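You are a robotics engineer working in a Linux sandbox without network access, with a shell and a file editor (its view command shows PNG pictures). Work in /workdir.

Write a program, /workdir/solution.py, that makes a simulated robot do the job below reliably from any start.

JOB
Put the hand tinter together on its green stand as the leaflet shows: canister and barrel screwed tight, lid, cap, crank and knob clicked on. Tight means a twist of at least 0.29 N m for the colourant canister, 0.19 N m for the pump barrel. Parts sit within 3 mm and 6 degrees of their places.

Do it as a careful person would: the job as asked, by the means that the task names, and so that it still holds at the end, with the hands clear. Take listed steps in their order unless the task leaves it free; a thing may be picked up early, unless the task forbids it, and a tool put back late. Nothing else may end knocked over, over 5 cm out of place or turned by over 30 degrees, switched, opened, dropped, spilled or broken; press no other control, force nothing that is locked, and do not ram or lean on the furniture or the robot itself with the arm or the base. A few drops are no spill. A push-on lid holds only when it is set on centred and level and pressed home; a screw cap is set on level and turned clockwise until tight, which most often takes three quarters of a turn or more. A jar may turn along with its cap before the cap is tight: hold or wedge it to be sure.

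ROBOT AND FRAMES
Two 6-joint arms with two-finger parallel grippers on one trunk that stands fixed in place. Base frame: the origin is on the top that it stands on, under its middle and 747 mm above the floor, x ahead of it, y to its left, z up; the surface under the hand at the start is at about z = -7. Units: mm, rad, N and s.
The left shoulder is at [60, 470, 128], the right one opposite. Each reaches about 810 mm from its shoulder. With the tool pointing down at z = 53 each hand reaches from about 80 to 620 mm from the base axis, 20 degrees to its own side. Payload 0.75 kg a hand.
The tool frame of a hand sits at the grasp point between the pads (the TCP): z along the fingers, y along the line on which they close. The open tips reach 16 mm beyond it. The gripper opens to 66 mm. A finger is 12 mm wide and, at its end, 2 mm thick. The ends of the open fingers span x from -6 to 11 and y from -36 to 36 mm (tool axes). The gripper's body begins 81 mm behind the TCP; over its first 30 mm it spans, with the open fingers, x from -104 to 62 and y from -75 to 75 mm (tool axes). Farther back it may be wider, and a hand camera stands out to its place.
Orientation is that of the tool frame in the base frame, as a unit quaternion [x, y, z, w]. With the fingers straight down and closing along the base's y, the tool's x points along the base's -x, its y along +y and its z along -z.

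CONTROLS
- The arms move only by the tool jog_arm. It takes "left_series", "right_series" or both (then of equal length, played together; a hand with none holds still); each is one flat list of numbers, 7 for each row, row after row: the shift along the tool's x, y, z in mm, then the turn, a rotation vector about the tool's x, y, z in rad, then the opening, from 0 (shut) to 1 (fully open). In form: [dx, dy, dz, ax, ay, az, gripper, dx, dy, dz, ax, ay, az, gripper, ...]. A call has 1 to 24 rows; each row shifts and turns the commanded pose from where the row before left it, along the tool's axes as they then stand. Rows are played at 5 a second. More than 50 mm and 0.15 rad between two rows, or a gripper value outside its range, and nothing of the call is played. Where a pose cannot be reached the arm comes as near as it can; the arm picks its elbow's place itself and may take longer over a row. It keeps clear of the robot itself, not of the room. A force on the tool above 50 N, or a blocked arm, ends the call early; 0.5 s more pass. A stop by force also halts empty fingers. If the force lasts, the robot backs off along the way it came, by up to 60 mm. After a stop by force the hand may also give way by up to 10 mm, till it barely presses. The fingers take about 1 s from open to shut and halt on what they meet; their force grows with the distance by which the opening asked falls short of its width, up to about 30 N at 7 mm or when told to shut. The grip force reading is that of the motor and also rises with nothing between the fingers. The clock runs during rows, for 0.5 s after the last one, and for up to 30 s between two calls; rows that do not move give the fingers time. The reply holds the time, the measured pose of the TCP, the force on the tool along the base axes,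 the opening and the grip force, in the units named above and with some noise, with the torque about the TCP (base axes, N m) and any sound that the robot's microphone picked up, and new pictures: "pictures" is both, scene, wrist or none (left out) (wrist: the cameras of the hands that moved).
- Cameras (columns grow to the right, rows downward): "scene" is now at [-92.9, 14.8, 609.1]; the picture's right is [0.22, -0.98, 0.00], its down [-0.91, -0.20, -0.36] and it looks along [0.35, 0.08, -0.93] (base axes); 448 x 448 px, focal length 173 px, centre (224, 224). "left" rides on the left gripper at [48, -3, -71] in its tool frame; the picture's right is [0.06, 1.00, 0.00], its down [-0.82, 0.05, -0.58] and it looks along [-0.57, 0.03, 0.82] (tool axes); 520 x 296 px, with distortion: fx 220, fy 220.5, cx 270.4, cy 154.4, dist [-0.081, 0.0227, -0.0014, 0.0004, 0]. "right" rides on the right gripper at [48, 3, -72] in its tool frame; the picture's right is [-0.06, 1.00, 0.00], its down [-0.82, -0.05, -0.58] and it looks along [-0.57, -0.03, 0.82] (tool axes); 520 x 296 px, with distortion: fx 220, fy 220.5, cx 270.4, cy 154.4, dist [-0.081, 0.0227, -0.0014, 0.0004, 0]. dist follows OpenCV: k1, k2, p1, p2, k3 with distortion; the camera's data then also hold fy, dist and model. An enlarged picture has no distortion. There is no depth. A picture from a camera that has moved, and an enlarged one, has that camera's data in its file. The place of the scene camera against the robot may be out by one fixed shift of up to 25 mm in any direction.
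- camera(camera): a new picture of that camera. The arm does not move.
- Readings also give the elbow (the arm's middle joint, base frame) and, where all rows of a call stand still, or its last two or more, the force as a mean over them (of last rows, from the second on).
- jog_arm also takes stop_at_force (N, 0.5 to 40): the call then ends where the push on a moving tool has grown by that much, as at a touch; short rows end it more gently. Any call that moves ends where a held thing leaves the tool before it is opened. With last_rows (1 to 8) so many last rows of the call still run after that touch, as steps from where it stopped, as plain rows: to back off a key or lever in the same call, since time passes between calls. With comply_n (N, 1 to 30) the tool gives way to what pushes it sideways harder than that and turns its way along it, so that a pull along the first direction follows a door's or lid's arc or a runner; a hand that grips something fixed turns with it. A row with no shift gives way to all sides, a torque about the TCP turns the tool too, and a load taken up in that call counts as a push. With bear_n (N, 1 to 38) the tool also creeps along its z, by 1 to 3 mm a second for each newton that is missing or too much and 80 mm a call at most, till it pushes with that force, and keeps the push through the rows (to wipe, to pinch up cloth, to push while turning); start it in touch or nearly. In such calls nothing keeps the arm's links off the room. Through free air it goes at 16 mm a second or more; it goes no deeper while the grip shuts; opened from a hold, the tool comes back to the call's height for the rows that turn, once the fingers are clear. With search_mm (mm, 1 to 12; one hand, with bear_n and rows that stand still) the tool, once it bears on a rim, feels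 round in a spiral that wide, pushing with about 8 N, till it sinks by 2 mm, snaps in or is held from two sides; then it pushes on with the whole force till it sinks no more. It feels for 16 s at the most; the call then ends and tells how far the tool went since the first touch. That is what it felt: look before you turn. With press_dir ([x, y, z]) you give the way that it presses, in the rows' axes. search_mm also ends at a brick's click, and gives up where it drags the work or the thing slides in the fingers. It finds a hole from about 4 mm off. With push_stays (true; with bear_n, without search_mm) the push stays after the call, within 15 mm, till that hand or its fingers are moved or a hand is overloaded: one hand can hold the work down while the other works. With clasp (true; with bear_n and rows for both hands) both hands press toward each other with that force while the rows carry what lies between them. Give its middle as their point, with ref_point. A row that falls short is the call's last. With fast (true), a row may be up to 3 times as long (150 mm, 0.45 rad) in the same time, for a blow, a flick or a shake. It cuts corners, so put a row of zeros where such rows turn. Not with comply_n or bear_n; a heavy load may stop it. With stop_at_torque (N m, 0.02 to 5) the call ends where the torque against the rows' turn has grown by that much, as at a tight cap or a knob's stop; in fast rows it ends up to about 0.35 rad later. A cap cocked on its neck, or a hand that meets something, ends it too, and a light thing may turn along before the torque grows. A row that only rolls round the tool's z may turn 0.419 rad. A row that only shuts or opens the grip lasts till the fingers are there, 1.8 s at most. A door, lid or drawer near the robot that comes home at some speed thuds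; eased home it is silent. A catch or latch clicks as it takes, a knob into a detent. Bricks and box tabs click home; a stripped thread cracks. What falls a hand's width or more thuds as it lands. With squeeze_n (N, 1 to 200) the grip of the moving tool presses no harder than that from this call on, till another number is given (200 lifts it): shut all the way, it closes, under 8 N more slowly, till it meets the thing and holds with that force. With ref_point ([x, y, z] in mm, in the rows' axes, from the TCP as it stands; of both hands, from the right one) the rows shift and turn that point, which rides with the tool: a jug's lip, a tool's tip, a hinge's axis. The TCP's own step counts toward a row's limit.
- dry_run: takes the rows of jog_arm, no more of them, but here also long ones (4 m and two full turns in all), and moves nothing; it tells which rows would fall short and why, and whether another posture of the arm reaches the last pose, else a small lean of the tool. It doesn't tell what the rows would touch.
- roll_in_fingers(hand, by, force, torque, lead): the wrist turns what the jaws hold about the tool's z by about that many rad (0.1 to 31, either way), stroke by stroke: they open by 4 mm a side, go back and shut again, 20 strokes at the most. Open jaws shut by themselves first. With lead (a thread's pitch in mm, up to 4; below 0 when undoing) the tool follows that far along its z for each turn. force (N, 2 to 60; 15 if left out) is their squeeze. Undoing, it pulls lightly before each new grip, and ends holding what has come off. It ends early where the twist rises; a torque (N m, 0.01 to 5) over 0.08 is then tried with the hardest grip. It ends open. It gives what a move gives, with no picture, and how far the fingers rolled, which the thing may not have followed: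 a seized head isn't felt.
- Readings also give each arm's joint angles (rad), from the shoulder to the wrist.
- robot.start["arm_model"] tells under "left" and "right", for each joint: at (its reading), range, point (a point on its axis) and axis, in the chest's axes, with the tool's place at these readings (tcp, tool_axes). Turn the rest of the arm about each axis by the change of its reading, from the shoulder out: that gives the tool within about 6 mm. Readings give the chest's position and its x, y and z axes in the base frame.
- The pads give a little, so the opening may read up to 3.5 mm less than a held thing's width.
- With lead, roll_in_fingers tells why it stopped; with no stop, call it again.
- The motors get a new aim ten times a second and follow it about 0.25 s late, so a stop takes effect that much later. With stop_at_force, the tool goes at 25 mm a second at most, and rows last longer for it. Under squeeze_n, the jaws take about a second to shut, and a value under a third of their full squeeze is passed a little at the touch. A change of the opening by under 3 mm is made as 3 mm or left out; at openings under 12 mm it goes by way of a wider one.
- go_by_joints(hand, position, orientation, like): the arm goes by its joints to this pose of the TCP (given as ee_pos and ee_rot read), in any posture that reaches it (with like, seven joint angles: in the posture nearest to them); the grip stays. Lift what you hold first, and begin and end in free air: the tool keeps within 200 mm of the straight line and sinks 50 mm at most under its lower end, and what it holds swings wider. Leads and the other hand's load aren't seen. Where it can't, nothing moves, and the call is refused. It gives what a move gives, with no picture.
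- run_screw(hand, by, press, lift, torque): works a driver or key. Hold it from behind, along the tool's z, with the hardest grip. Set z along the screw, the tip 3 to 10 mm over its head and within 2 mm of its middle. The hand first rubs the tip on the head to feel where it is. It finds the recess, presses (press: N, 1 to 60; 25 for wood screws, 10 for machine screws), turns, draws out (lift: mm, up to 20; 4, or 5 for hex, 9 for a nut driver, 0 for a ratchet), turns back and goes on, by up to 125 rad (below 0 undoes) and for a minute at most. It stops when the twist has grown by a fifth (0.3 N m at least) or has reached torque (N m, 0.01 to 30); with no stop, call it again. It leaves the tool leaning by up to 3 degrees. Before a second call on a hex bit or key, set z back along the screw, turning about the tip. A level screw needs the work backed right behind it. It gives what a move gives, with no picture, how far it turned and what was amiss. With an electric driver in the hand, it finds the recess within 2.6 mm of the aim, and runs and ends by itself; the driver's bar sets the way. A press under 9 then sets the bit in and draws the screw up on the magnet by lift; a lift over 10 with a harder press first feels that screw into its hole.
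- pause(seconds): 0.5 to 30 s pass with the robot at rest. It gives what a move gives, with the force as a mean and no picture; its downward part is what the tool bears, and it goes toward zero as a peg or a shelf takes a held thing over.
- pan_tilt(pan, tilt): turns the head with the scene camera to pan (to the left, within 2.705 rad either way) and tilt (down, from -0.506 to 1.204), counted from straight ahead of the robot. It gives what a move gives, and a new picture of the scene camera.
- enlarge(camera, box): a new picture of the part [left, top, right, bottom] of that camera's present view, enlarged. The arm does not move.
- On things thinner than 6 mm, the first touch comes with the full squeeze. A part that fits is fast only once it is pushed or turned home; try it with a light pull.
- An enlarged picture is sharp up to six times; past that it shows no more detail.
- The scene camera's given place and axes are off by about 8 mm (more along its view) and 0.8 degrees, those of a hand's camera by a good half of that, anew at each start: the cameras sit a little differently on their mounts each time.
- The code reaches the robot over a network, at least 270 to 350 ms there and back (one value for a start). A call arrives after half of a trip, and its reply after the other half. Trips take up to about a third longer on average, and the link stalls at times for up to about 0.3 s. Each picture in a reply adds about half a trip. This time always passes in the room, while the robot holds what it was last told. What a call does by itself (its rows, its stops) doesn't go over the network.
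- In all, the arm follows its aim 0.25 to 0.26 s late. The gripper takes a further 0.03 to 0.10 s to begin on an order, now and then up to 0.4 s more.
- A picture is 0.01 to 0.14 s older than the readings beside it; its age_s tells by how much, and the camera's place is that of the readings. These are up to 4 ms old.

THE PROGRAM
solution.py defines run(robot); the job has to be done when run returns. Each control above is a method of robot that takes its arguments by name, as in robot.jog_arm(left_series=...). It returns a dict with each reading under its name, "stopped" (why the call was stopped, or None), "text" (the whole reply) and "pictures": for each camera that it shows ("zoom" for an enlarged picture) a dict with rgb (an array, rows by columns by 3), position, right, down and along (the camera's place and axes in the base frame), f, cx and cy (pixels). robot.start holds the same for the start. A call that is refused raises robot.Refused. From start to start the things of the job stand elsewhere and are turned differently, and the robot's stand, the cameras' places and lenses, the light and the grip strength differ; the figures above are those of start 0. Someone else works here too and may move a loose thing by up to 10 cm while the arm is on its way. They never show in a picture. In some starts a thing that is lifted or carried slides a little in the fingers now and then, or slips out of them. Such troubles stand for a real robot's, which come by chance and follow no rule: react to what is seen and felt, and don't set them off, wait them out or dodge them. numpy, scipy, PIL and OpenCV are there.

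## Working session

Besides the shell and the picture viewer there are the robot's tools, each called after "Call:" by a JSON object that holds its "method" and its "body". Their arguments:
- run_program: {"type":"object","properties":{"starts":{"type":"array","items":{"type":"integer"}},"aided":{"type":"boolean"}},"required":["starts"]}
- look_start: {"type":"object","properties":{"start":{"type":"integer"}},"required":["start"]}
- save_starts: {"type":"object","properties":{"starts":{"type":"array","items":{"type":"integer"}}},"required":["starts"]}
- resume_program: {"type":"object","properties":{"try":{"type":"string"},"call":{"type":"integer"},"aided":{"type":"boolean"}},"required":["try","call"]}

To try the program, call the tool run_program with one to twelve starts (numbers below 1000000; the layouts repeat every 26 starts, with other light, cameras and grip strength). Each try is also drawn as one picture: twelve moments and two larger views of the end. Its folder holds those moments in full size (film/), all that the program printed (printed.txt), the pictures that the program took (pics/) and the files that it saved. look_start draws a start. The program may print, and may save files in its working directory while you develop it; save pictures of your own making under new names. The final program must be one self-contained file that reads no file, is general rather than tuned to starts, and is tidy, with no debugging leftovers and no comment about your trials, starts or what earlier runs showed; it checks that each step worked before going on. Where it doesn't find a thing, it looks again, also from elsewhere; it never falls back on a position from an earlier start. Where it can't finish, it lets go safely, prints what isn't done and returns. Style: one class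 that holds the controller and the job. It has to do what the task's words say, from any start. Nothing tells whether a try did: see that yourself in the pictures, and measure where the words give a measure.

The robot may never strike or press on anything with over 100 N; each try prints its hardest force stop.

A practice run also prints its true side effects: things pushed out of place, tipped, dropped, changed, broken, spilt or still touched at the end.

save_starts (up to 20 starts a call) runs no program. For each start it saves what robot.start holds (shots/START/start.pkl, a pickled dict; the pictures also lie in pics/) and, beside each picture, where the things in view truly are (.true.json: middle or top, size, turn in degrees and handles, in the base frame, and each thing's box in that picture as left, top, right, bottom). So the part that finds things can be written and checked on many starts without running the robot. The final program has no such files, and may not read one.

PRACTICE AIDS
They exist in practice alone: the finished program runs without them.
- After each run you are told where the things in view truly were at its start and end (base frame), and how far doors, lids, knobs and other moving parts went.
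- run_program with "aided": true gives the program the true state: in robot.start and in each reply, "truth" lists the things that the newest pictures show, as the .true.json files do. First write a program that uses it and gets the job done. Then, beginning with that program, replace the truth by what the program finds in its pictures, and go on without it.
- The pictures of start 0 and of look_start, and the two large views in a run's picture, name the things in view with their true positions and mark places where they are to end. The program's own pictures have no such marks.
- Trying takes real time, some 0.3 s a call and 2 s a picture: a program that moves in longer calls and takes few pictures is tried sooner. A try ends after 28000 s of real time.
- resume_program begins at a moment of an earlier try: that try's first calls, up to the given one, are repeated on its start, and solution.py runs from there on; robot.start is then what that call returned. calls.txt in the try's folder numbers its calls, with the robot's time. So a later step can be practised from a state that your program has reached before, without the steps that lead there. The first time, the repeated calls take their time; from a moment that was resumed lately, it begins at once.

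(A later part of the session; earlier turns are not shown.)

```bash
cd /workdir; ls -R runs/003_start0; cat runs/003_start0/printed.txt | head -5; cat runs/003_start0/calls.txt; cat > mont.py <<'E'
import sys,cv2,numpy as np
def mont(files,out,cols=2,scale=1.0):
    ims=[cv2.imread(f) if isinstance(f,str) else f for f in files]
    ims=[cv2.resize(i,None,fx=scale,fy=scale,interpolation=cv2.INTER_CUBIC) for i in ims]
    h=max(i.shape[0] for i in ims);w=max(i.shape[1] for i in ims)
    rows=(len(ims)+cols-1)//cols
    M=np.zeros((rows*h,cols*w,3),np.uint8)
    for k,i in enumerate(ims):
        y,x=(k//cols)*h,(k%cols)*w
        M[y:y+i.shape[0],x:x+i.shape[1]]=i
        if isinstance(files[k],str): cv2.putText(M,files[k].split('/')[-1][:-4],(x+3,y+12),0,0.4,(0,255,255),1)
    cv2.imwrite(out,M)
if __name__=='__main__':
    mont(sys.argv[4:],sys.argv[1],int(sys.argv[2]),float(sys.argv[3]))
E
P=runs/003_start0/pics; python3 mont.py /tmp/a.png 2 1.7 $P/00[2-5]_zoom.png;  python3 mont.py /tmp/b.png 2 1.7 $P/00[6-9]_zoom.png
```

```text
runs/003_start0:
calls.txt
film
film.png
pics
printed.txt
solution.py

runs/003_start0/film:
00_0s.png
01_0s.png
02_0s.png
03_0s.png
04_0s.png
05_0s.png
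06_4s.png
07_4s.png
08_4s.png
09_4s.png
10_4s.png
11_4s.png

runs/003_start0/pics:
000_left.json
000_left.png
000_right.json
000_right.png
000_scene.json
000_scene.png
001_zoom.json
001_zoom.png
002_zoom.json
002_zoom.png
003_zoom.json
003_zoom.png
004_zoom.json
004_zoom.png
005_zoom.json
005_zoom.png
006_zoom.json
006_zoom.png
007_zoom.json
007_zoom.png
008_zoom.json
008_zoom.png
009_zoom.json
009_zoom.png
{'stopped': None, 'text': '', 'time': 0.0, 'left_ee_pos': [267.0, 323.9, 366.7], 'left_ee_rot': [0.0, 1.0, 0.006, -0.007], 'left_wrist_force': [0.7, 0.4, -0.2], 'left_wrist_torque': [-0.01, 0.01, 0.0], 'left_width': 66.0, 'left_gripper_force': 0.1, 'left_joint angles': [0.618, -0.236, 0.0, 1.347, -0.002, 2.047, 0.616], 'left_elbow': [50.1, 477.1, 434.0], 'right_ee_pos': [393.8, -469.6, 201.4], 'right_ee_rot': [-0.003, 1.0, -0.001, -0.011], 'right_wrist_force': [-0.1, 0.2, -0.2], 'right_wrist_torque': [0.02, -0.04, 0.0], 'right_width': 66.0, 'right_gripper_force': 0.1, 'right_joint angles': [0.002, -0.065, 0.0, 1.737, -0.002, 1.494, -0.005], 'right_elbow': [100.0, -470.1, 430.9], 'chest position': [-0.0, 0.0, 128.0], 'chest axes': [[1.0, 0.0, 0.0], [0.0, 1.0, 0.0], [0.0, 0.0, 1.0]], 'head pan, tilt': [0.216, 1.201], 'truth': [{'name': 'canister seal', 'centre': [108.0, 219.0, -3.0], 'size': [38.0, 38.0, 8.0], 'yaw': 175.0, 'tilt': 0, 'foot_top_z': [-7.0, 1.0]}, {'name': 'stirring paddle', 'centre': [330.0, 59.0, 53.0], 'size': [42.0, 12.0, 113.0], 'yaw': -94.0, 'tilt': 0, 'foot_top_z': [-3.0, 110.0]}, {'name': 'pump valve', 'centre': [259.0, 96.0, 5.0], 'size': [16.0, 16.0, 24.0], 'yaw': 145.0, 'tilt': 0, 'foot_top_z': [-7.0, 17.0]}, {'name': 'pump plunger', 'centre': [326.0, -6.0, 50.0], 'size': [23.0, 23.0, 106.0], 'yaw': -94.0, 'tilt': 0, 'foot_top_z': [-3.0, 103.0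]}, {'name': 'dose collar', 'centre': [431.0, 124.0, 0.0], 'size': [24.0, 24.0, 14.0], 'yaw': -102.0, 'tilt': 0, 'foot_top_z': [-7.0, 7.0]}, {'name': 'colourant canister', 'centre': [74.0, 133.0, 21.0], 'size': [56.0, 56.0, 105.0], 'yaw': 30.0, 'tilt': 90, 'foot_top_z': [-7.0, 49.0]}, {'name': 'canister lid', 'centre': [403.0, 389.0, 1.0], 'size': [58.0, 58.0, 17.0], 'yaw': -79.0, 'tilt': 0, 'foot_top_z': [-7.0, 10.0]}, {'name': 'stirring crank', 'centre': [167.0, 374.0, 1.0], 'size': [52.0, 22.0, 27.0], 'yaw': -126.0, 'tilt': 90, 'foot_top_z': [-13.0, 16.0]}, {'name': 'pump barrel', 'centre': [218.0, -85.0, 10.0], 'size': [36.0, 36.0, 95.0], 'yaw': -91.0, 'tilt': 93, 'foot_top_z': [-10.0, 30.0]}, {'name': 'barrel cap', 'centre': [145.0, 1.0, 1.0], 'size': [34.0, 34.0, 17.0], 'yaw': 88.0, 'tilt': 0, 'foot_top_z': [-7.0, 10.0]}, {'name': 'plunger knob', 'centre': [315.0, 148.0, 6.0], 'size': [30.0, 30.0, 26.0], 'yaw': 84.0, 'tilt': 0, 'foot_top_z': [-7.0, 19.0]}, {'name': 'leaflet', 'centre': [544.0, -561.0, 125.0], 'size': [420.0, 193.0, 265.0], 'yaw': -94.0, 'tilt': 0, 'foot_top_z': [-7.0, 258.0]}, {'name': 'teal t-shirt', 'centre': [323.0, -337.0, 24.0], 'corners': [[225.0, -280.0, -4.0], [363.0, -458.0, 1.0], [418.0, -388.0, -6.0], [259.0, -234.0, -4.0]], 'top_z': 104.0, 'own_corners': [[244.0, -337.0, -6.0], [316.0, -333.0, -6.0], [366.0, -439.0, -6.0], [273.0, -257.0, -6.0]], 'lies_open': 0.2, 'neck': [405.0, -365.0, -3.0]}, {'name': 'leaflet', 'centre': [600.0, 272.0, 125.0], 'size': [420.0, 193.0, 265.0], 'yaw': -95.0, 'tilt': 0, 'foot_top_z': [-7.0, 258.0]}], 'pictures': '', 'arm_model': ''}
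['Refused', '__class__', '__copy__', '__deepcopy__', '__delattr__', '__dict__', '__dir__', '__doc__', '__eq__', '__firstlineno__', '__format__', '__ge__', '__getattr__', '__getattribute__', '__getstate__', '__gt__', '__hash__', '__init__', '__init_subclass__', '__le__', '__lt__', '__module__', '__ne__', '__new__', '__reduce__', '__reduce_ex__', '__repr__', '__setattr__', '__sizeof__', '__static_attributes__', '__str__', '__subclasshook__', '__weakref__', '_answer', '_n', 'start']
3.73 times; it has an f, cx and cy of its own {'position': array([-92.9,  14.8, 609.1]), 'right': array([ 0.2155, -0.9765,  0.    ]), 'down': array([-0.9101, -0.2009, -0.3624]), 'along': array([ 0.3538,  0.0781, -0.932 ]), 'f': 646.7, 'cx': 313.6, 'cy': 686.9, 'age_s': 0.044, 'rgb': (448, 448, 3)}
6.89 times; it has an f, cx and cy of its own {'position': array([-92.9,  14.8, 609.1]), 'right': array([ 0.2155, -0.9765,  0.    ]), 'down': array([-0.9101, -0.2009, -0.3624]), 'along': array([ 0.3538,  0.0781, -0.932 ]), 'f': 1193.9, 'cx': 579.0, 'cy': 1233.7, 'age_s': 0.026, 'rgb': (448, 448, 3)}
6.89 times; it has an f, cx and cy of its own {'position': array([-92.9,  14.8, 609.1]), 'right': array([ 0.2155, -0.9765,  0.    ]), 'down': array([-0.9101, -0.2009, -0.3624]), 'along': array([ 0.3538,  0.0781, -0.932 ]), 'f': 1193.9, 'cx': 199.9, 'cy': 1233.7, 'age_s': 0.041, 'rgb': (448, 448, 3)}
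1 0.2 s enlarge
2 0.6 s enlarge
3 1.1 s enlarge
4 1.5 s enlarge
5 2.0 s enlarge
6 2.5 s enlarge
7 3.0 s enlarge
8 3.4 s enlarge
9 3.9 s enlarge
```

View /tmp/a.png

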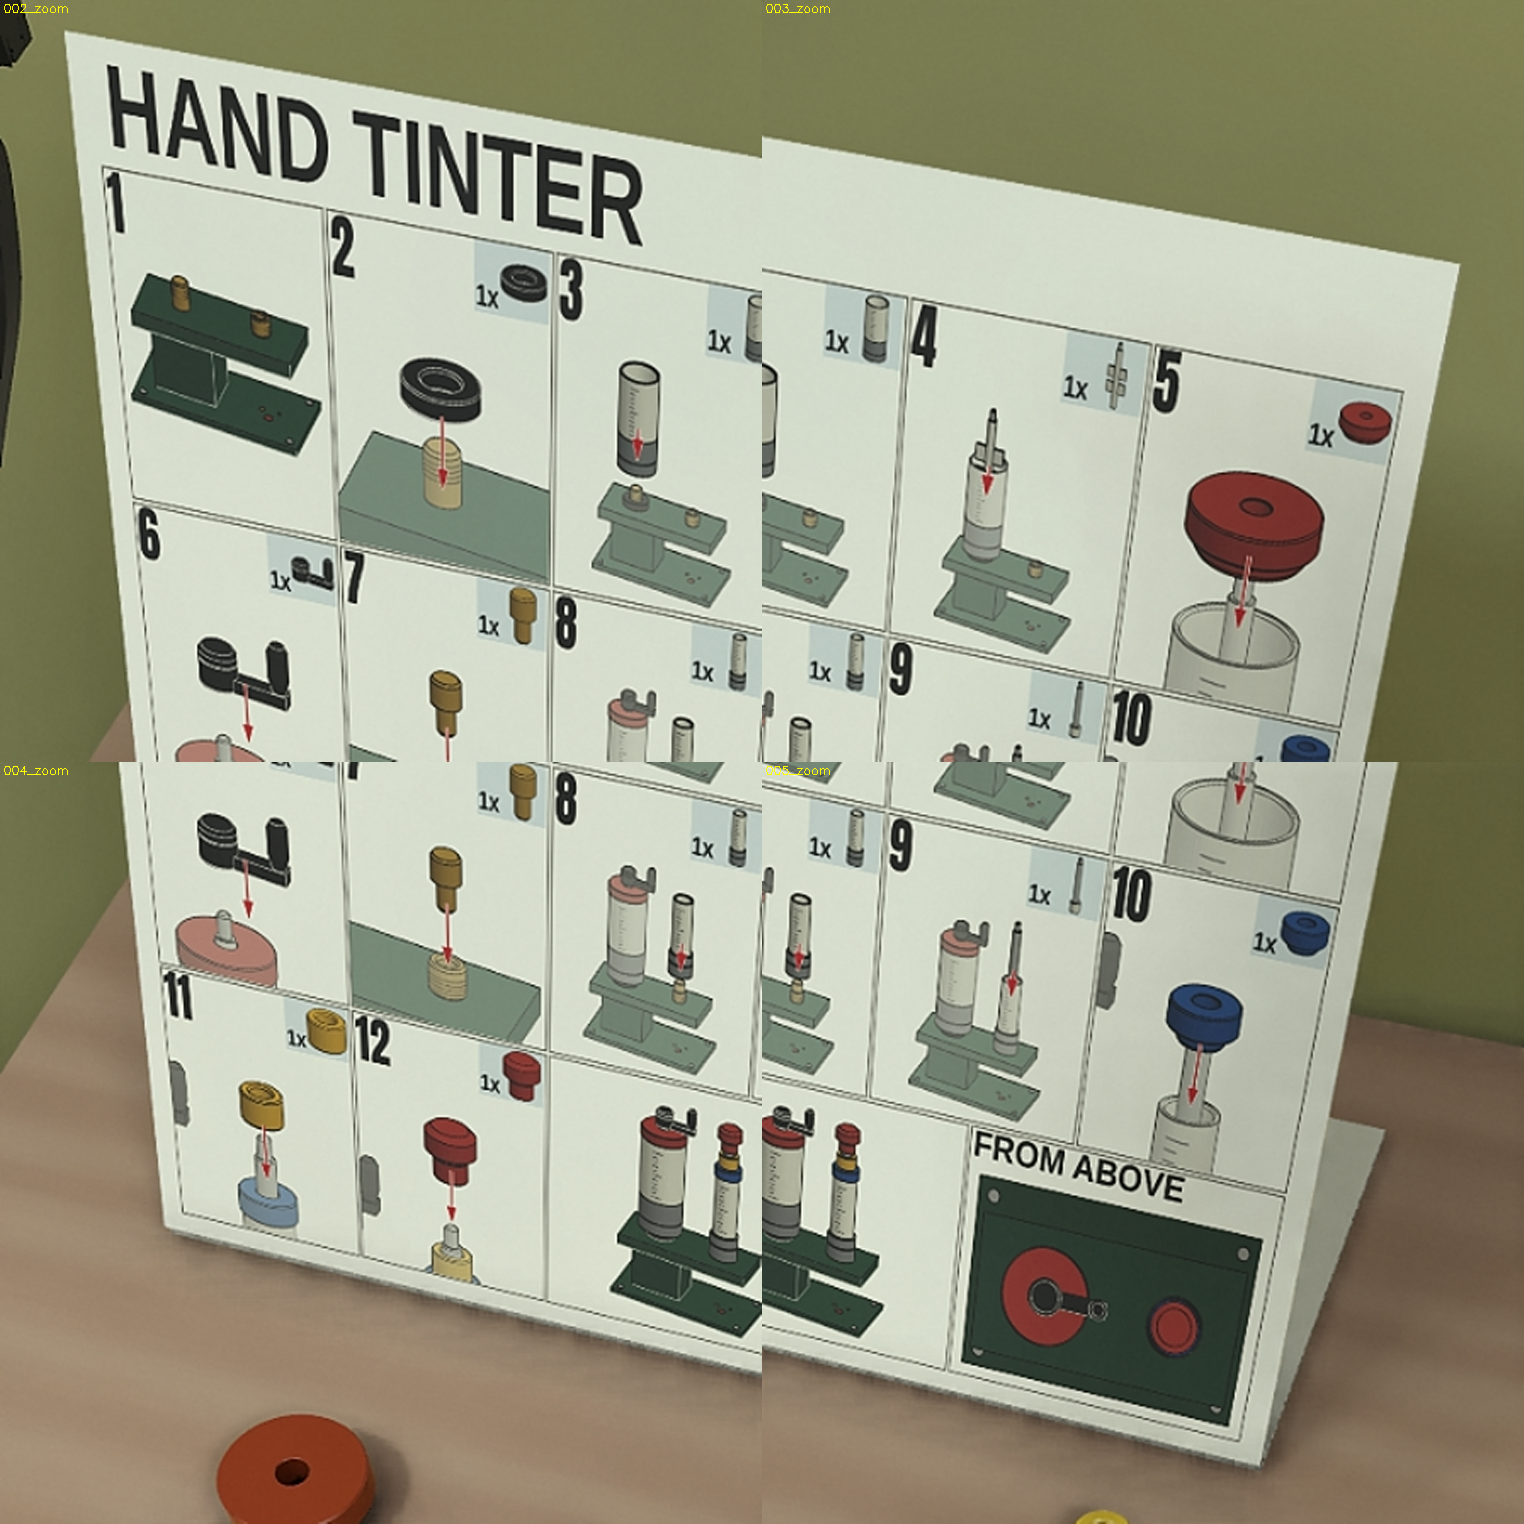

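View /tmp/b.png

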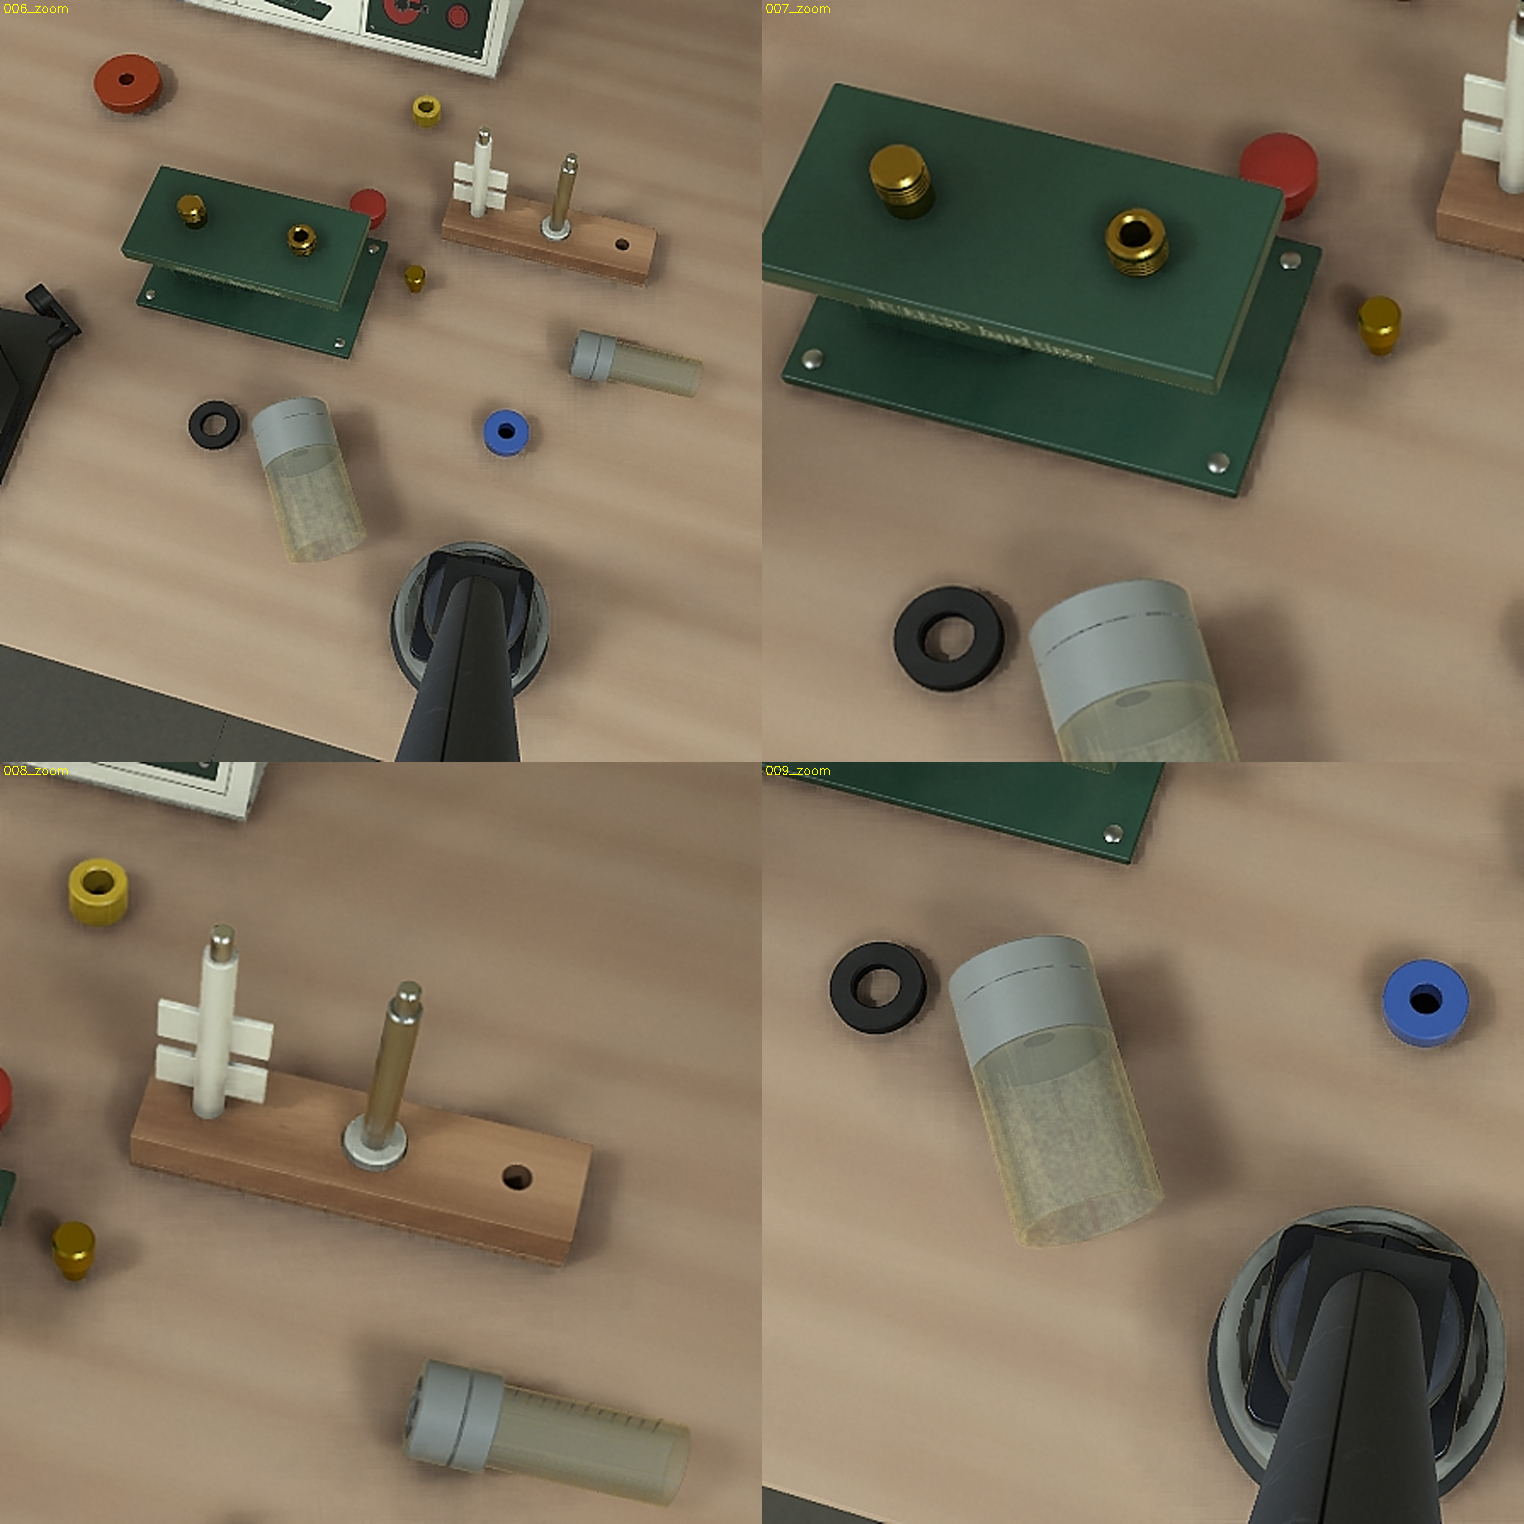

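```bash
cd /workdir; python3 - <<'E'
import cv2,numpy as np
from mont import mont
ims=[]
for s in range(1,13):
    im=cv2.imread(f'shots/{s}/pics/000_scene.png')[60:360,20:420]
    cv2.putText(im,str(s),(3,15),0,0.5,(0,255,255),1)
    ims.append(im)
mont(ims,'/tmp/a.png',3,1.3)
E
```

```text
(no output)
```

View /tmp/a.png

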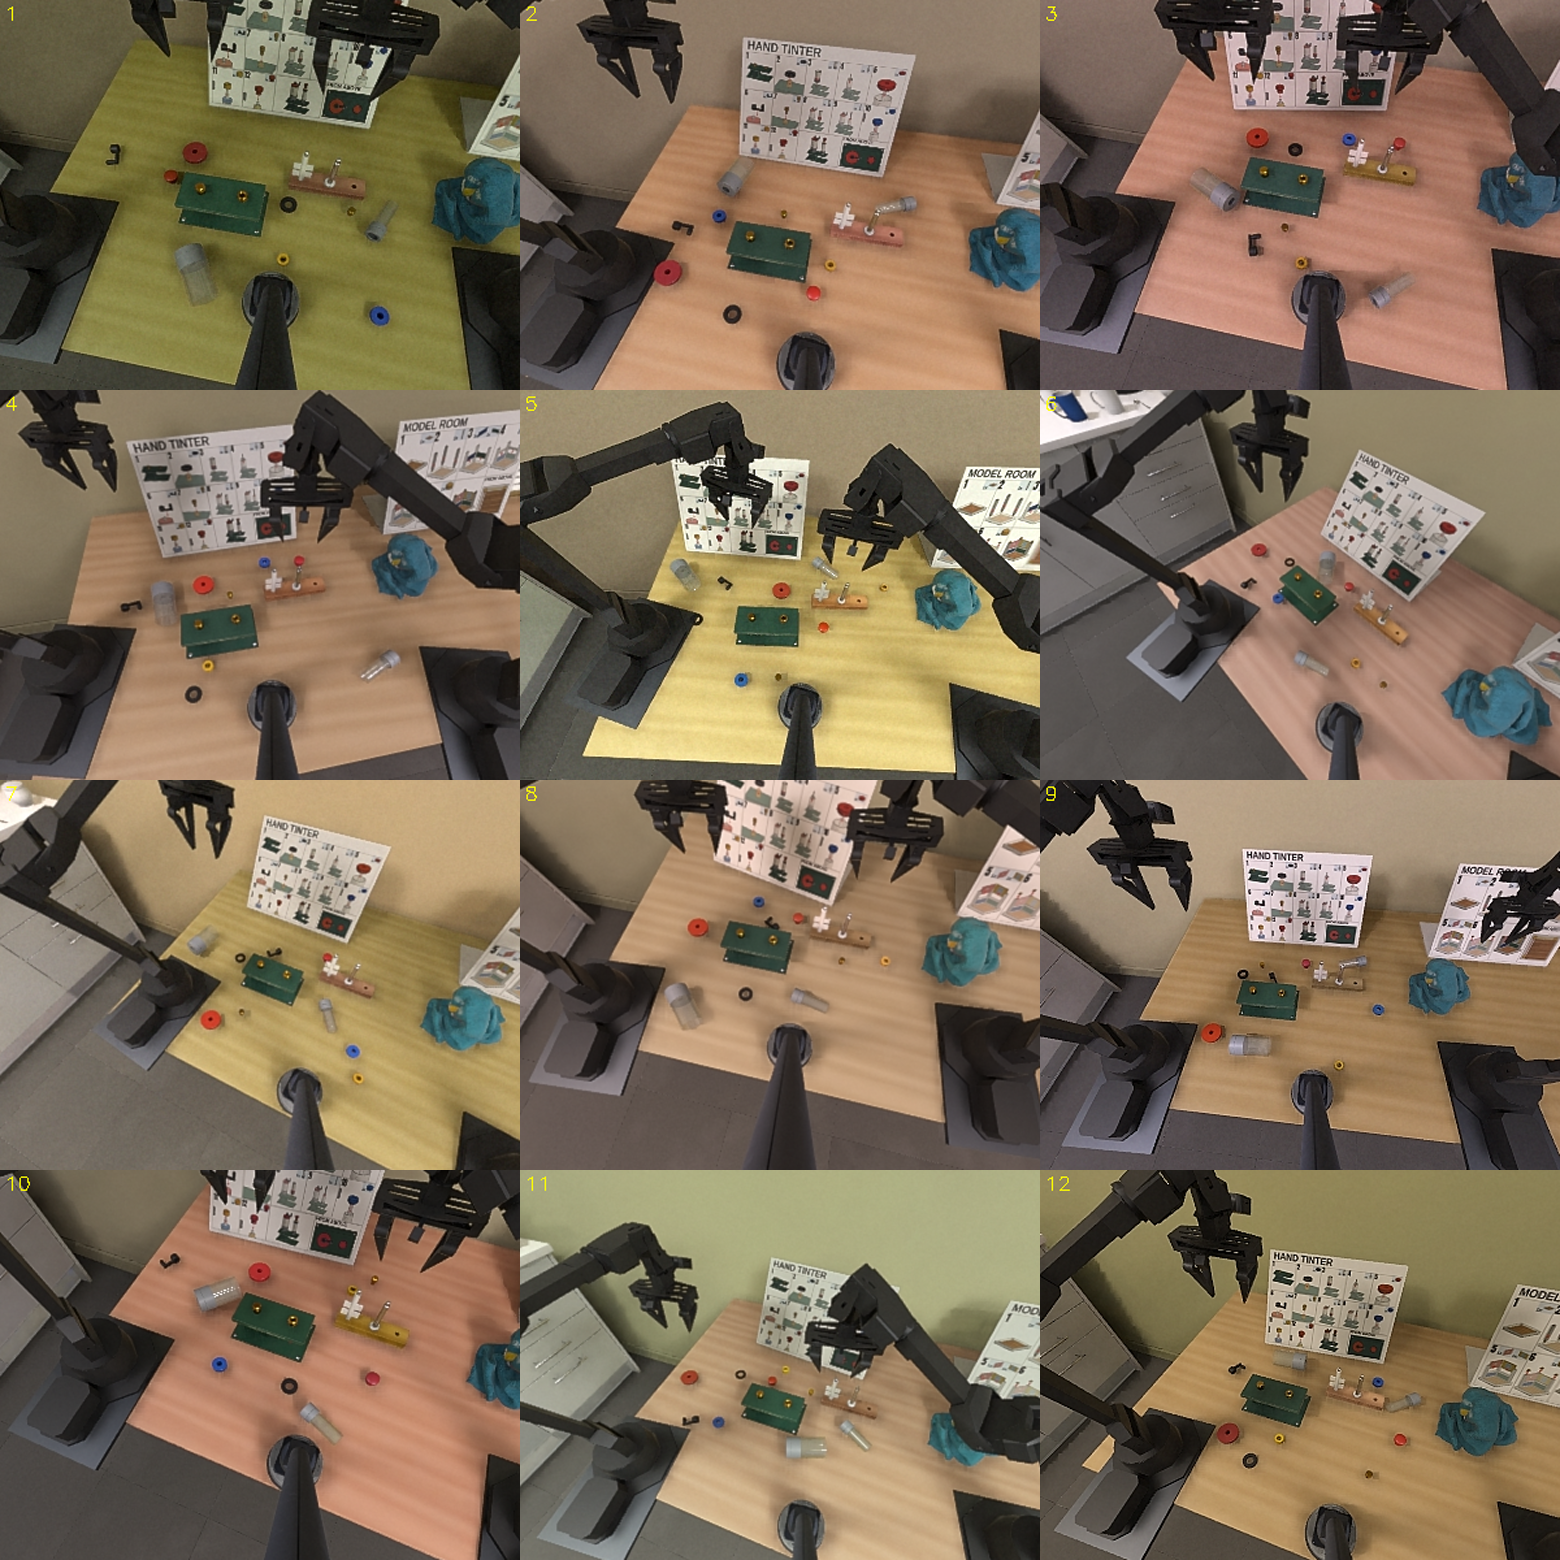

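View /workdir/runs/003_start0/film.png

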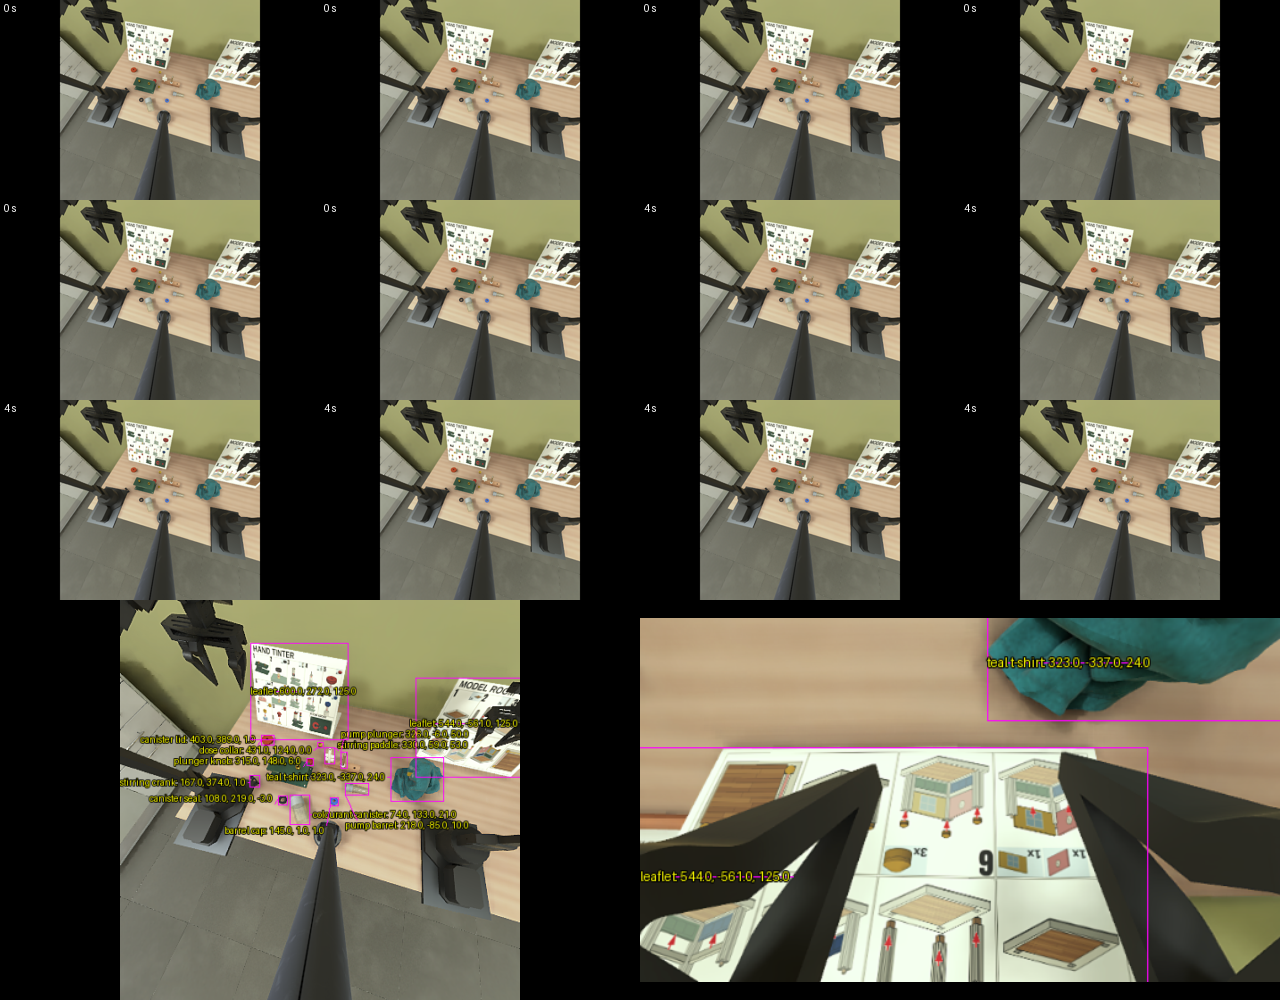

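```bash
cd /workdir
cat > dev.py <<'E'
import numpy as np, pickle, time
from scipy.spatial.transform import Rotation as Rot
class Rec:
    def __init__(s,robot):
        s.r=robot; s.log=[('start',{},robot.start)]; s.last=robot.start; s.Refused=robot.Refused; s.start=robot.start
    def __getattr__(s,n):
        def f(**k):
            t=time.time()
            try: r=getattr(s.r,n)(**k)
            except s.Refused as e:
                print('REFUSED',n,e); s.log.append((n,k,{'refused':str(e)})); raise
            s.log.append((n,k,r))
            if 'left_ee_pos' in r: s.last=r
            return r
        return f
    def save(s,name='log.pkl'): pickle.dump(s.log,open(name,'wb'))
def toolR(yaw,pitch=0,roll=0):
    # down, turned by yaw about z, leaning forward by pitch
    return (Rot.from_euler('z',yaw,degrees=True)*Rot.from_euler('y',180-pitch,degrees=True)*Rot.from_euler('z',roll,degrees=True)).as_matrix()
def quat(R): return Rot.from_matrix(R).as_quat().tolist()
E
cat > solution.py <<'E'
import sys; sys.path.insert(0,'/workdir')
from dev import *
def run(robot):
    r=Rec(robot)
    def show(x,h='left'): print(round(x['time'],2),x[h+'_ee_pos'],x[h+'_ee_rot'],x[h+'_wrist_force'],x[h+'_width'],x['stopped'],flush=True)
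    try:
        t=time.time()
        x=r.jog_arm(left_series=[0,0,0,0,0,0,1]*3);show(x);print(x['text'])
        x=r.jog_arm(left_series=[0,0,0,0,0,0,1]*3);show(x)
        x=r.go_by_joints(hand='left',position=[250,230,200],orientation=quat(toolR(0)));show(x);print(x['text'])
        for i in range(3):
            x=r.jog_arm(left_series=[0,0,0,0,0,0,1]*2);show(x)
        for d in ([2,0,0],[2,0,0],[2,0,0],[-2,0,0],[-2,0,0],[-2,0,0],[0,2,0],[0,2,0],[0,2,0],[0,-2,0],[0,-2,0],[0,-2,0],[0,0,2],[0,0,2],[0,0,2],[0,0,-2],[0,0,-2],[0,0,-2]):
            x=r.jog_arm(left_series=d+[0,0,0,1]);print(d,end=' ');show(x)
        print('t',time.time()-t)
        x=r.pause(seconds=2);show(x)
        for g in (1,0.66,0.33,0.0,1):
            x=r.jog_arm(left_series=[0,0,0,0,0,0,g]*2,pictures='wrist');show(x)
            x=r.enlarge(camera='left',box=[170,40,370,200])
            print(x['text'],{k:(v if k!='rgb' else v.shape) for k,v in x['pictures']['zoom'].items()})
        print('t',time.time()-t)
        x=r.dry_run(left_series=[0,0,-900,0,0,0,1]);print(x)
        x=r.pan_tilt(pan=0.4,tilt=1.0);print(x['text'],{k:(v if k!='rgb' else v.shape) for k,v in x['pictures']['scene'].items()})
    finally: r.save()
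E
```

```text
(no output)
```

Call:
{"method": "run_program", "body": {"starts": [0], "aided": true}}

```text
start 0: the program ran to its end; ended at 42 s after 37 calls; force stops 0; side effects: none; picture: runs/004_start0/film.png
truly, at the start (base frame, mm): canister seal middle [108.0, 219.0, -3.0], turned 175.0 degrees; stirring paddle middle [330.0, 59.0, 53.0], turned -94.0 degrees; pump valve middle [259.0, 96.0, 5.0], turned 145.0 degrees; pump plunger middle [326.0, -6.0, 50.0], turned -94.0 degrees; dose collar middle [431.0, 124.0, 0.0], turned -102.0 degrees; colourant canister middle [74.0, 133.0, 21.0], turned 30.0 degrees; canister lid middle [403.0, 389.0, 1.0], turned -79.0 degrees; stirring crank middle [167.0, 374.0, 1.0], turned -126.0 degrees; pump barrel middle [218.0, -85.0, 10.0], turned -91.0 degrees; barrel cap middle [145.0, 1.0, 1.0], turned 88.0 degrees; plunger knob middle [315.0, 148.0, 6.0], turned 84.0 degrees; leaflet middle [544.0, -561.0, 125.0], turned -94.0 degrees; teal t-shirt middle [323.0, -337.0, 24.0], its own corners (two of the hem, then the upper outer ends) [[244.0, -337.0, -6.0], [316.0, -333.0, -6.0], [366.0, -439.0, -6.0], [273.0, -257.0, -6.0]], the middle of its top edge [405.0, -365.0, -3.0], 20% lying open; leaflet middle [600.0, 272.0, 125.0], turned -95.0 degrees
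truly, at the end (base frame, mm): canister seal middle [108.0, 219.0, -3.0], turned 175.0 degrees; stirring paddle middle [330.0, 59.0, 53.0], turned -94.0 degrees; pump valve middle [259.0, 96.0, 5.0], turned 145.0 degrees; pump plunger middle [326.0, -6.0, 50.0], turned -94.0 degrees; dose collar middle [431.0, 124.0, 0.0], turned -102.0 degrees; colourant canister middle [74.0, 133.0, 21.0], turned 30.0 degrees; canister lid middle [403.0, 389.0, 1.0], turned -79.0 degrees; stirring crank middle [167.0, 374.0, 1.0], turned -126.0 degrees; pump barrel middle [218.0, -85.0, 10.0], turned -91.0 degrees; barrel cap middle [145.0, 1.0, 1.0], turned 88.0 degrees; plunger knob middle [315.0, 148.0, 6.0], turned 84.0 degrees; leaflet middle [544.0, -561.0, 125.0], turned -94.0 degrees; teal t-shirt middle [323.0, -337.0, 24.0], its own corners (two of the hem, then the upper outer ends) [[244.0, -337.0, -6.0], [316.0, -333.0, -6.0], [366.0, -439.0, -6.0], [273.0, -257.0, -6.0]], the middle of its top edge [405.0, -365.0, -3.0], 20% lying open; leaflet middle [600.0, 272.0, 125.0], turned -95.0 degrees
.0, 'tilt': 0, 'foot_top_z': [-7.0, 7.0]}, {'name': 'colourant canister', 'centre': [74.0, 133.0, 21.0], 'size': [56.0, 56.0, 105.0], 'yaw': 30.0, 'tilt': 90, 'foot_top_z': [-7.0, 49.0]}, {'name': 'canister lid', 'centre': [403.0, 389.0, 1.0], 'size': [58.0, 58.0, 17.0], 'yaw': -79.0, 'tilt': 0, 'foot_top_z': [-7.0, 10.0]}, {'name': 'stirring crank', 'centre': [167.0, 374.0, 1.0], 'size': [52.0, 22.0, 27.0], 'yaw': -126.0, 'tilt': 90, 'foot_top_z': [-13.0, 16.0]}, {'name': 'pump barrel', 'centre': [218.0, -85.0, 10.0], 'size': [36.0, 36.0, 95.0], 'yaw': -91.0, 'tilt': 93, 'foot_top_z': [-10.0, 30.0]}, {'name': 'barrel cap', 'centre': [145.0, 1.0, 1.0], 'size': [34.0, 34.0, 17.0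], 'yaw': 88.0, 'tilt': 0, 'foot_top_z': [-7.0, 10.0]}, {'name': 'plunger knob', 'centre': [315.0, 148.0, 6.0], 'size': [30.0, 30.0, 26.0], 'yaw': 84.0, 'tilt': 0, 'foot_top_z': [-7.0, 19.0]}, {'name': 'leaflet', 'centre': [544.0, -561.0, 125.0], 'size': [420.0, 193.0, 265.0], 'yaw': -94.0, 'tilt': 0, 'foot_top_z': [-7.0, 258.0]}, {'name': 'teal t-shirt', 'centre': [323.0, -337.0, 24.0], 'corners': [[225.0, -280.0, -4.0], [363.0, -458.0, 1.0], [418.0, -388.0, -6.0], [259.0, -234.0, -4.0]], 'top_z': 104.0, 'own_corners': [[244.0, -337.0, -6.0], [316.0, -333.0, -6.0], [366.0, -439.0, -6.0], [273.0, -257.0, -6.0]], 'lies_open': 0.2, 'neck': [405.0, -365.0, -3.0]}, {'name': 'leaflet', 'centre': [600.0, 272.0, 125.0], 'size': [420.0, 193.0, 265.0], 'yaw': -95.0, 'tilt': 0, 'foot_top_z': [-7.0, 258.0]}], 'pictures': {}}
time: 41.6
left_ee_pos: [248.0, 233.1, 193.5]
left_ee_rot: [-0.002, 1.0, 0.009, -0.008]
left_wrist_force: [-2.3, 3.2, -1.7]
left_wrist_torque: [-0.03, -0.01, -0.02]
left_width: 65.5
left_gripper_force: 0.1
left_joint angles: [0.899, -0.162, 0.0, 1.869, 0.002, 1.461, 0.901]
left_elbow: [66.1, 462.0, 433.9]
right_ee_pos: [393.6, -469.4, 201.4]
right_ee_rot: [-0.003, 1.0, 0.0, -0.012]
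right_wrist_force: [-0.8, -0.2, -0.6]
right_wrist_torque: [0.03, -0.03, 0.0]
right_width: 66.0
right_gripper_force: 0.0
right_joint angles: [0.002, -0.065, 0.0, 1.737, 0.0, 1.494, -0.005]
right_elbow: [100.0, -470.1, 430.9]
chest position: [-0.0, 0.0, 128.0]
chest axes: [[1.0, 0.0, 0.0], [0.0, 1.0, 0.0], [0.0, 0.0, 1.0]]
head pan, tilt: [0.4, 1.0] {'position': array([-78.2,  34.7, 624.9]), 'right': array([ 0.3897, -0.921 ,  0.    ]), 'down': array([-0.7749, -0.3279, -0.5405]), 'along': array([ 0.4977,  0.2106, -0.8414]), 'f': 173.2, 'cx': 224.0, 'cy': 224.0, 'age_s': 0.052, 'rgb': (448, 448, 3)}
```

```bash
cd /workdir; grep -v -E '^(right_|chest|head|left_(elbow|joint|wrist|gripper|width|ee))' runs/004_start0/printed.txt | cut -c1-420; ls runs/004_start0 runs/004_start0/pics | tr '\n' ' '; P=runs/004_start0/pics; python3 mont.py /tmp/a.png 3 1.0 $(ls $P/*_left.png $P/*zoom.png | sort | tail -10|head -8)
```

```text
1.3 [266.8, 324.0, 366.7] [0.0, 1.0, 0.006, -0.007] [-1.0, 0.7, -1.8] 66.0 None
time: 1.3
left_mean force: [-0.56, 0.31, -0.83]
left joints allow a turn about the tool's z of: [3.665, -2.443]
2.7 [266.8, 324.0, 366.7] [0.0, 1.0, 0.006, -0.007] [-1.1, 1.0, -0.4] 66.0 None
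4.4 [250.8, 230.9, 199.1] [0.0, 1.0, 0.005, -0.003] [0.6, -0.7, 1.5] 66.0 None
time: 4.4
5.6 [251.0, 231.0, 198.6] [0.0, 1.0, 0.005, -0.003] [0.4, -0.5, 1.6] 66.0 None
6.8 [251.0, 231.0, 198.6] [0.0, 1.0, 0.005, -0.003] [0.3, -0.3, 1.4] 66.0 None
8.0 [251.0, 231.0, 198.6] [0.0, 1.0, 0.005, -0.003] [1.0, -0.7, 1.4] 66.0 None
[2, 0, 0] 9.0 [249.5, 231.0, 197.3] [-0.001, 1.0, 0.006, -0.003] [0.6, -1.3, 1.7] 66.0 None
[2, 0, 0] 10.0 [248.6, 230.0, 197.2] [-0.001, 1.0, 0.007, -0.004] [1.7, -2.3, 1.9] 66.0 None
[2, 0, 0] 11.0 [246.1, 229.8, 194.7] [-0.001, 1.0, 0.009, -0.005] [2.5, -0.8, 0.7] 66.0 None
[-2, 0, 0] 12.0 [245.8, 229.9, 193.8] [-0.001, 1.0, 0.009, -0.005] [0.7, -1.8, 0.9] 66.0 None
[-2, 0, 0] 13.0 [245.8, 229.9, 193.8] [-0.001, 1.0, 0.009, -0.005] [0.1, -0.1, -0.1] 66.0 None
[-2, 0, 0] 14.0 [247.0, 230.9, 193.7] [-0.001, 1.0, 0.009, -0.005] [-0.7, 0.2, -0.2] 66.0 None
[0, 2, 0] 15.0 [247.8, 231.4, 193.7] [-0.001, 1.0, 0.009, -0.006] [1.2, -2.0, 0.7] 66.0 None
[0, 2, 0] 16.0 [248.9, 232.5, 193.6] [-0.001, 1.0, 0.009, -0.006] [0.9, -1.7, -0.2] 66.0 None
[0, 2, 0] 17.0 [249.7, 234.1, 194.9] [-0.001, 1.0, 0.008, -0.005] [2.1, -3.8, 1.4] 66.0 None
[0, -2, 0] 18.1 [249.7, 234.1, 194.8] [-0.001, 1.0, 0.008, -0.005] [1.2, -2.5, 1.1] 66.0 None
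[0, -2, 0] 19.1 [249.8, 234.1, 194.8] [-0.001, 1.0, 0.008, -0.005] [0.9, 0.5, -0.4] 66.0 None
[0, -2, 0] 20.1 [248.9, 233.5, 194.8] [-0.002, 1.0, 0.008, -0.005] [-1.0, 2.3, -0.1] 66.0 None
[0, 0, 2] 21.1 [249.5, 232.7, 194.2] [-0.002, 1.0, 0.006, -0.004] [-1.0, 1.3, 0.2] 66.0 None
[0, 0, 2] 22.1 [250.5, 231.4, 193.8] [-0.002, 1.0, 0.004, -0.002] [0.7, 0.3, 0.9] 66.0 None
[0, 0, 2] 23.1 [250.5, 231.1, 192.1] [-0.002, 1.0, 0.004, -0.001] [0.2, -0.3, 2.2] 66.0 None
[0, 0, -2] 24.1 [250.2, 231.5, 192.1] [-0.002, 1.0, 0.004, -0.002] [1.2, 1.0, 0.9] 66.0 None
[0, 0, -2] 25.1 [249.5, 232.3, 192.3] [-0.002, 1.0, 0.006, -0.004] [0.1, 1.2, -0.4] 66.0 None
[0, 0, -2] 26.1 [248.6, 233.3, 192.9] [-0.002, 1.0, 0.01, -0.006] [-2.4, 2.1, -1.8] 66.0 None
t 14.273781299591064
28.9 [248.6, 233.4, 193.0] [-0.002, 1.0, 0.01, -0.006] [-1.6, 3.6, -2.7] 66.0 None
30.1 [248.6, 233.4, 193.0] [-0.002, 1.0, 0.01, -0.006] [-2.3, 2.3, -1.7] 66.0 None
1.79 times; it has an f, cx and cy of its own {'position': array([201.9, 229.7, 265.5]), 'right': array([-0.0629,  0.9978,  0.0197]), 'down': array([0.8237, 0.0407, 0.5656]), 'along': array([ 0.5636,  0.0518, -0.8244]), 'f': 394.7, 'cx': 260.8, 'cy': 211.7, 'age_s': 0.028, 'rgb': (295, 520, 3)}
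32.3 [248.2, 233.8, 193.0] [-0.002, 1.0, 0.01, -0.007] [-3.0, 3.0, -2.3] 43.9 None
1.79 times; it has an f, cx and cy of its own {'position': array([201.6, 230.1, 265.6]), 'right': array([-0.0644,  0.9977,  0.0219]), 'down': array([0.8246, 0.0409, 0.5641]), 'along': array([ 0.5619,  0.0544, -0.8254]), 'f': 394.7, 'cx': 260.8, 'cy': 211.7, 'age_s': 0.042, 'rgb': (295, 520, 3)}
34.5 [248.3, 233.2, 193.0] [-0.002, 1.0, 0.009, -0.007] [-2.1, 1.8, -2.2] 22.1 None
1.79 times; it has an f, cx and cy of its own {'position': array([201.8, 229.5, 265.5]), 'right': array([-0.0621,  0.9979,  0.0186]), 'down': array([0.8244, 0.0408, 0.5644]), 'along': array([ 0.5625,  0.0504, -0.8252]), 'f': 394.7, 'cx': 260.8, 'cy': 211.7, 'age_s': 0.036, 'rgb': (295, 520, 3)}
36.7 [248.2, 233.3, 193.3] [-0.002, 1.0, 0.01, -0.007] [-2.4, 2.4, -2.5] 0.0 None
1.79 times; it has an f, cx and cy of its own {'position': array([201.8, 229.6, 265.9]), 'right': array([-0.0621,  0.9979,  0.02  ]), 'down': array([0.825 , 0.0401, 0.5636]), 'along': array([ 0.5616,  0.0515, -0.8258]), 'f': 394.7, 'cx': 260.8, 'cy': 211.7, 'age_s': 0.04, 'rgb': (295, 520, 3)}
39.3 [248.0, 233.1, 193.5] [-0.002, 1.0, 0.009, -0.008] [-2.6, 3.0, -2.4] 65.5 None
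1.79 times; it has an f, cx and cy of its own {'position': array([201.7, 229.6, 266.3]), 'right': array([-0.0621,  0.9979,  0.0189]), 'down': array([0.8255, 0.0408, 0.5631]), 'along': array([ 0.5611,  0.0506, -0.8262]), 'f': 394.7, 'cx': 260.8, 'cy': 211.7, 'age_s': 0.032, 'rgb': (295, 520, 3)}
t 25.938335180282593
{'stopped': None, 'text': 'left hand would fall short: row 1 (row 1: joint 5 at its end (1 is at the shoulder); short by 695.0 mm and 0.0 rad; no clear posture reaches the last pose from here)', 'left hand would fall short': 'row 1 (row 1: joint 5 at its end (1 is at the shoulder); short by 695.0 mm and 0.0 rad; no clear posture reaches the last pose from here)', 'truth': [{'name': 'canister seal', 'centre': [108.0, 
time: 41.6
runs/004_start0: calls.txt film film.png log.pkl pics printed.txt solution.py  runs/004_start0/pics: 000_left.json 000_left.png 000_right.json 000_right.png 000_scene.json 000_scene.png 031_left.json 031_left.png 032_zoom.json 032_zoom.png 033_left.json 033_left.png 035_zoom.json 035_zoom.png 036_left.json 036_left.png 037_zoom.json 037_zoom.png 038_left.json 038_left.png 039_zoom.json 039_zoom.png 040_left.json 040_left.png 042_zoom.json 042_zoom.png 044_scene.json 044_scene.png 
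```

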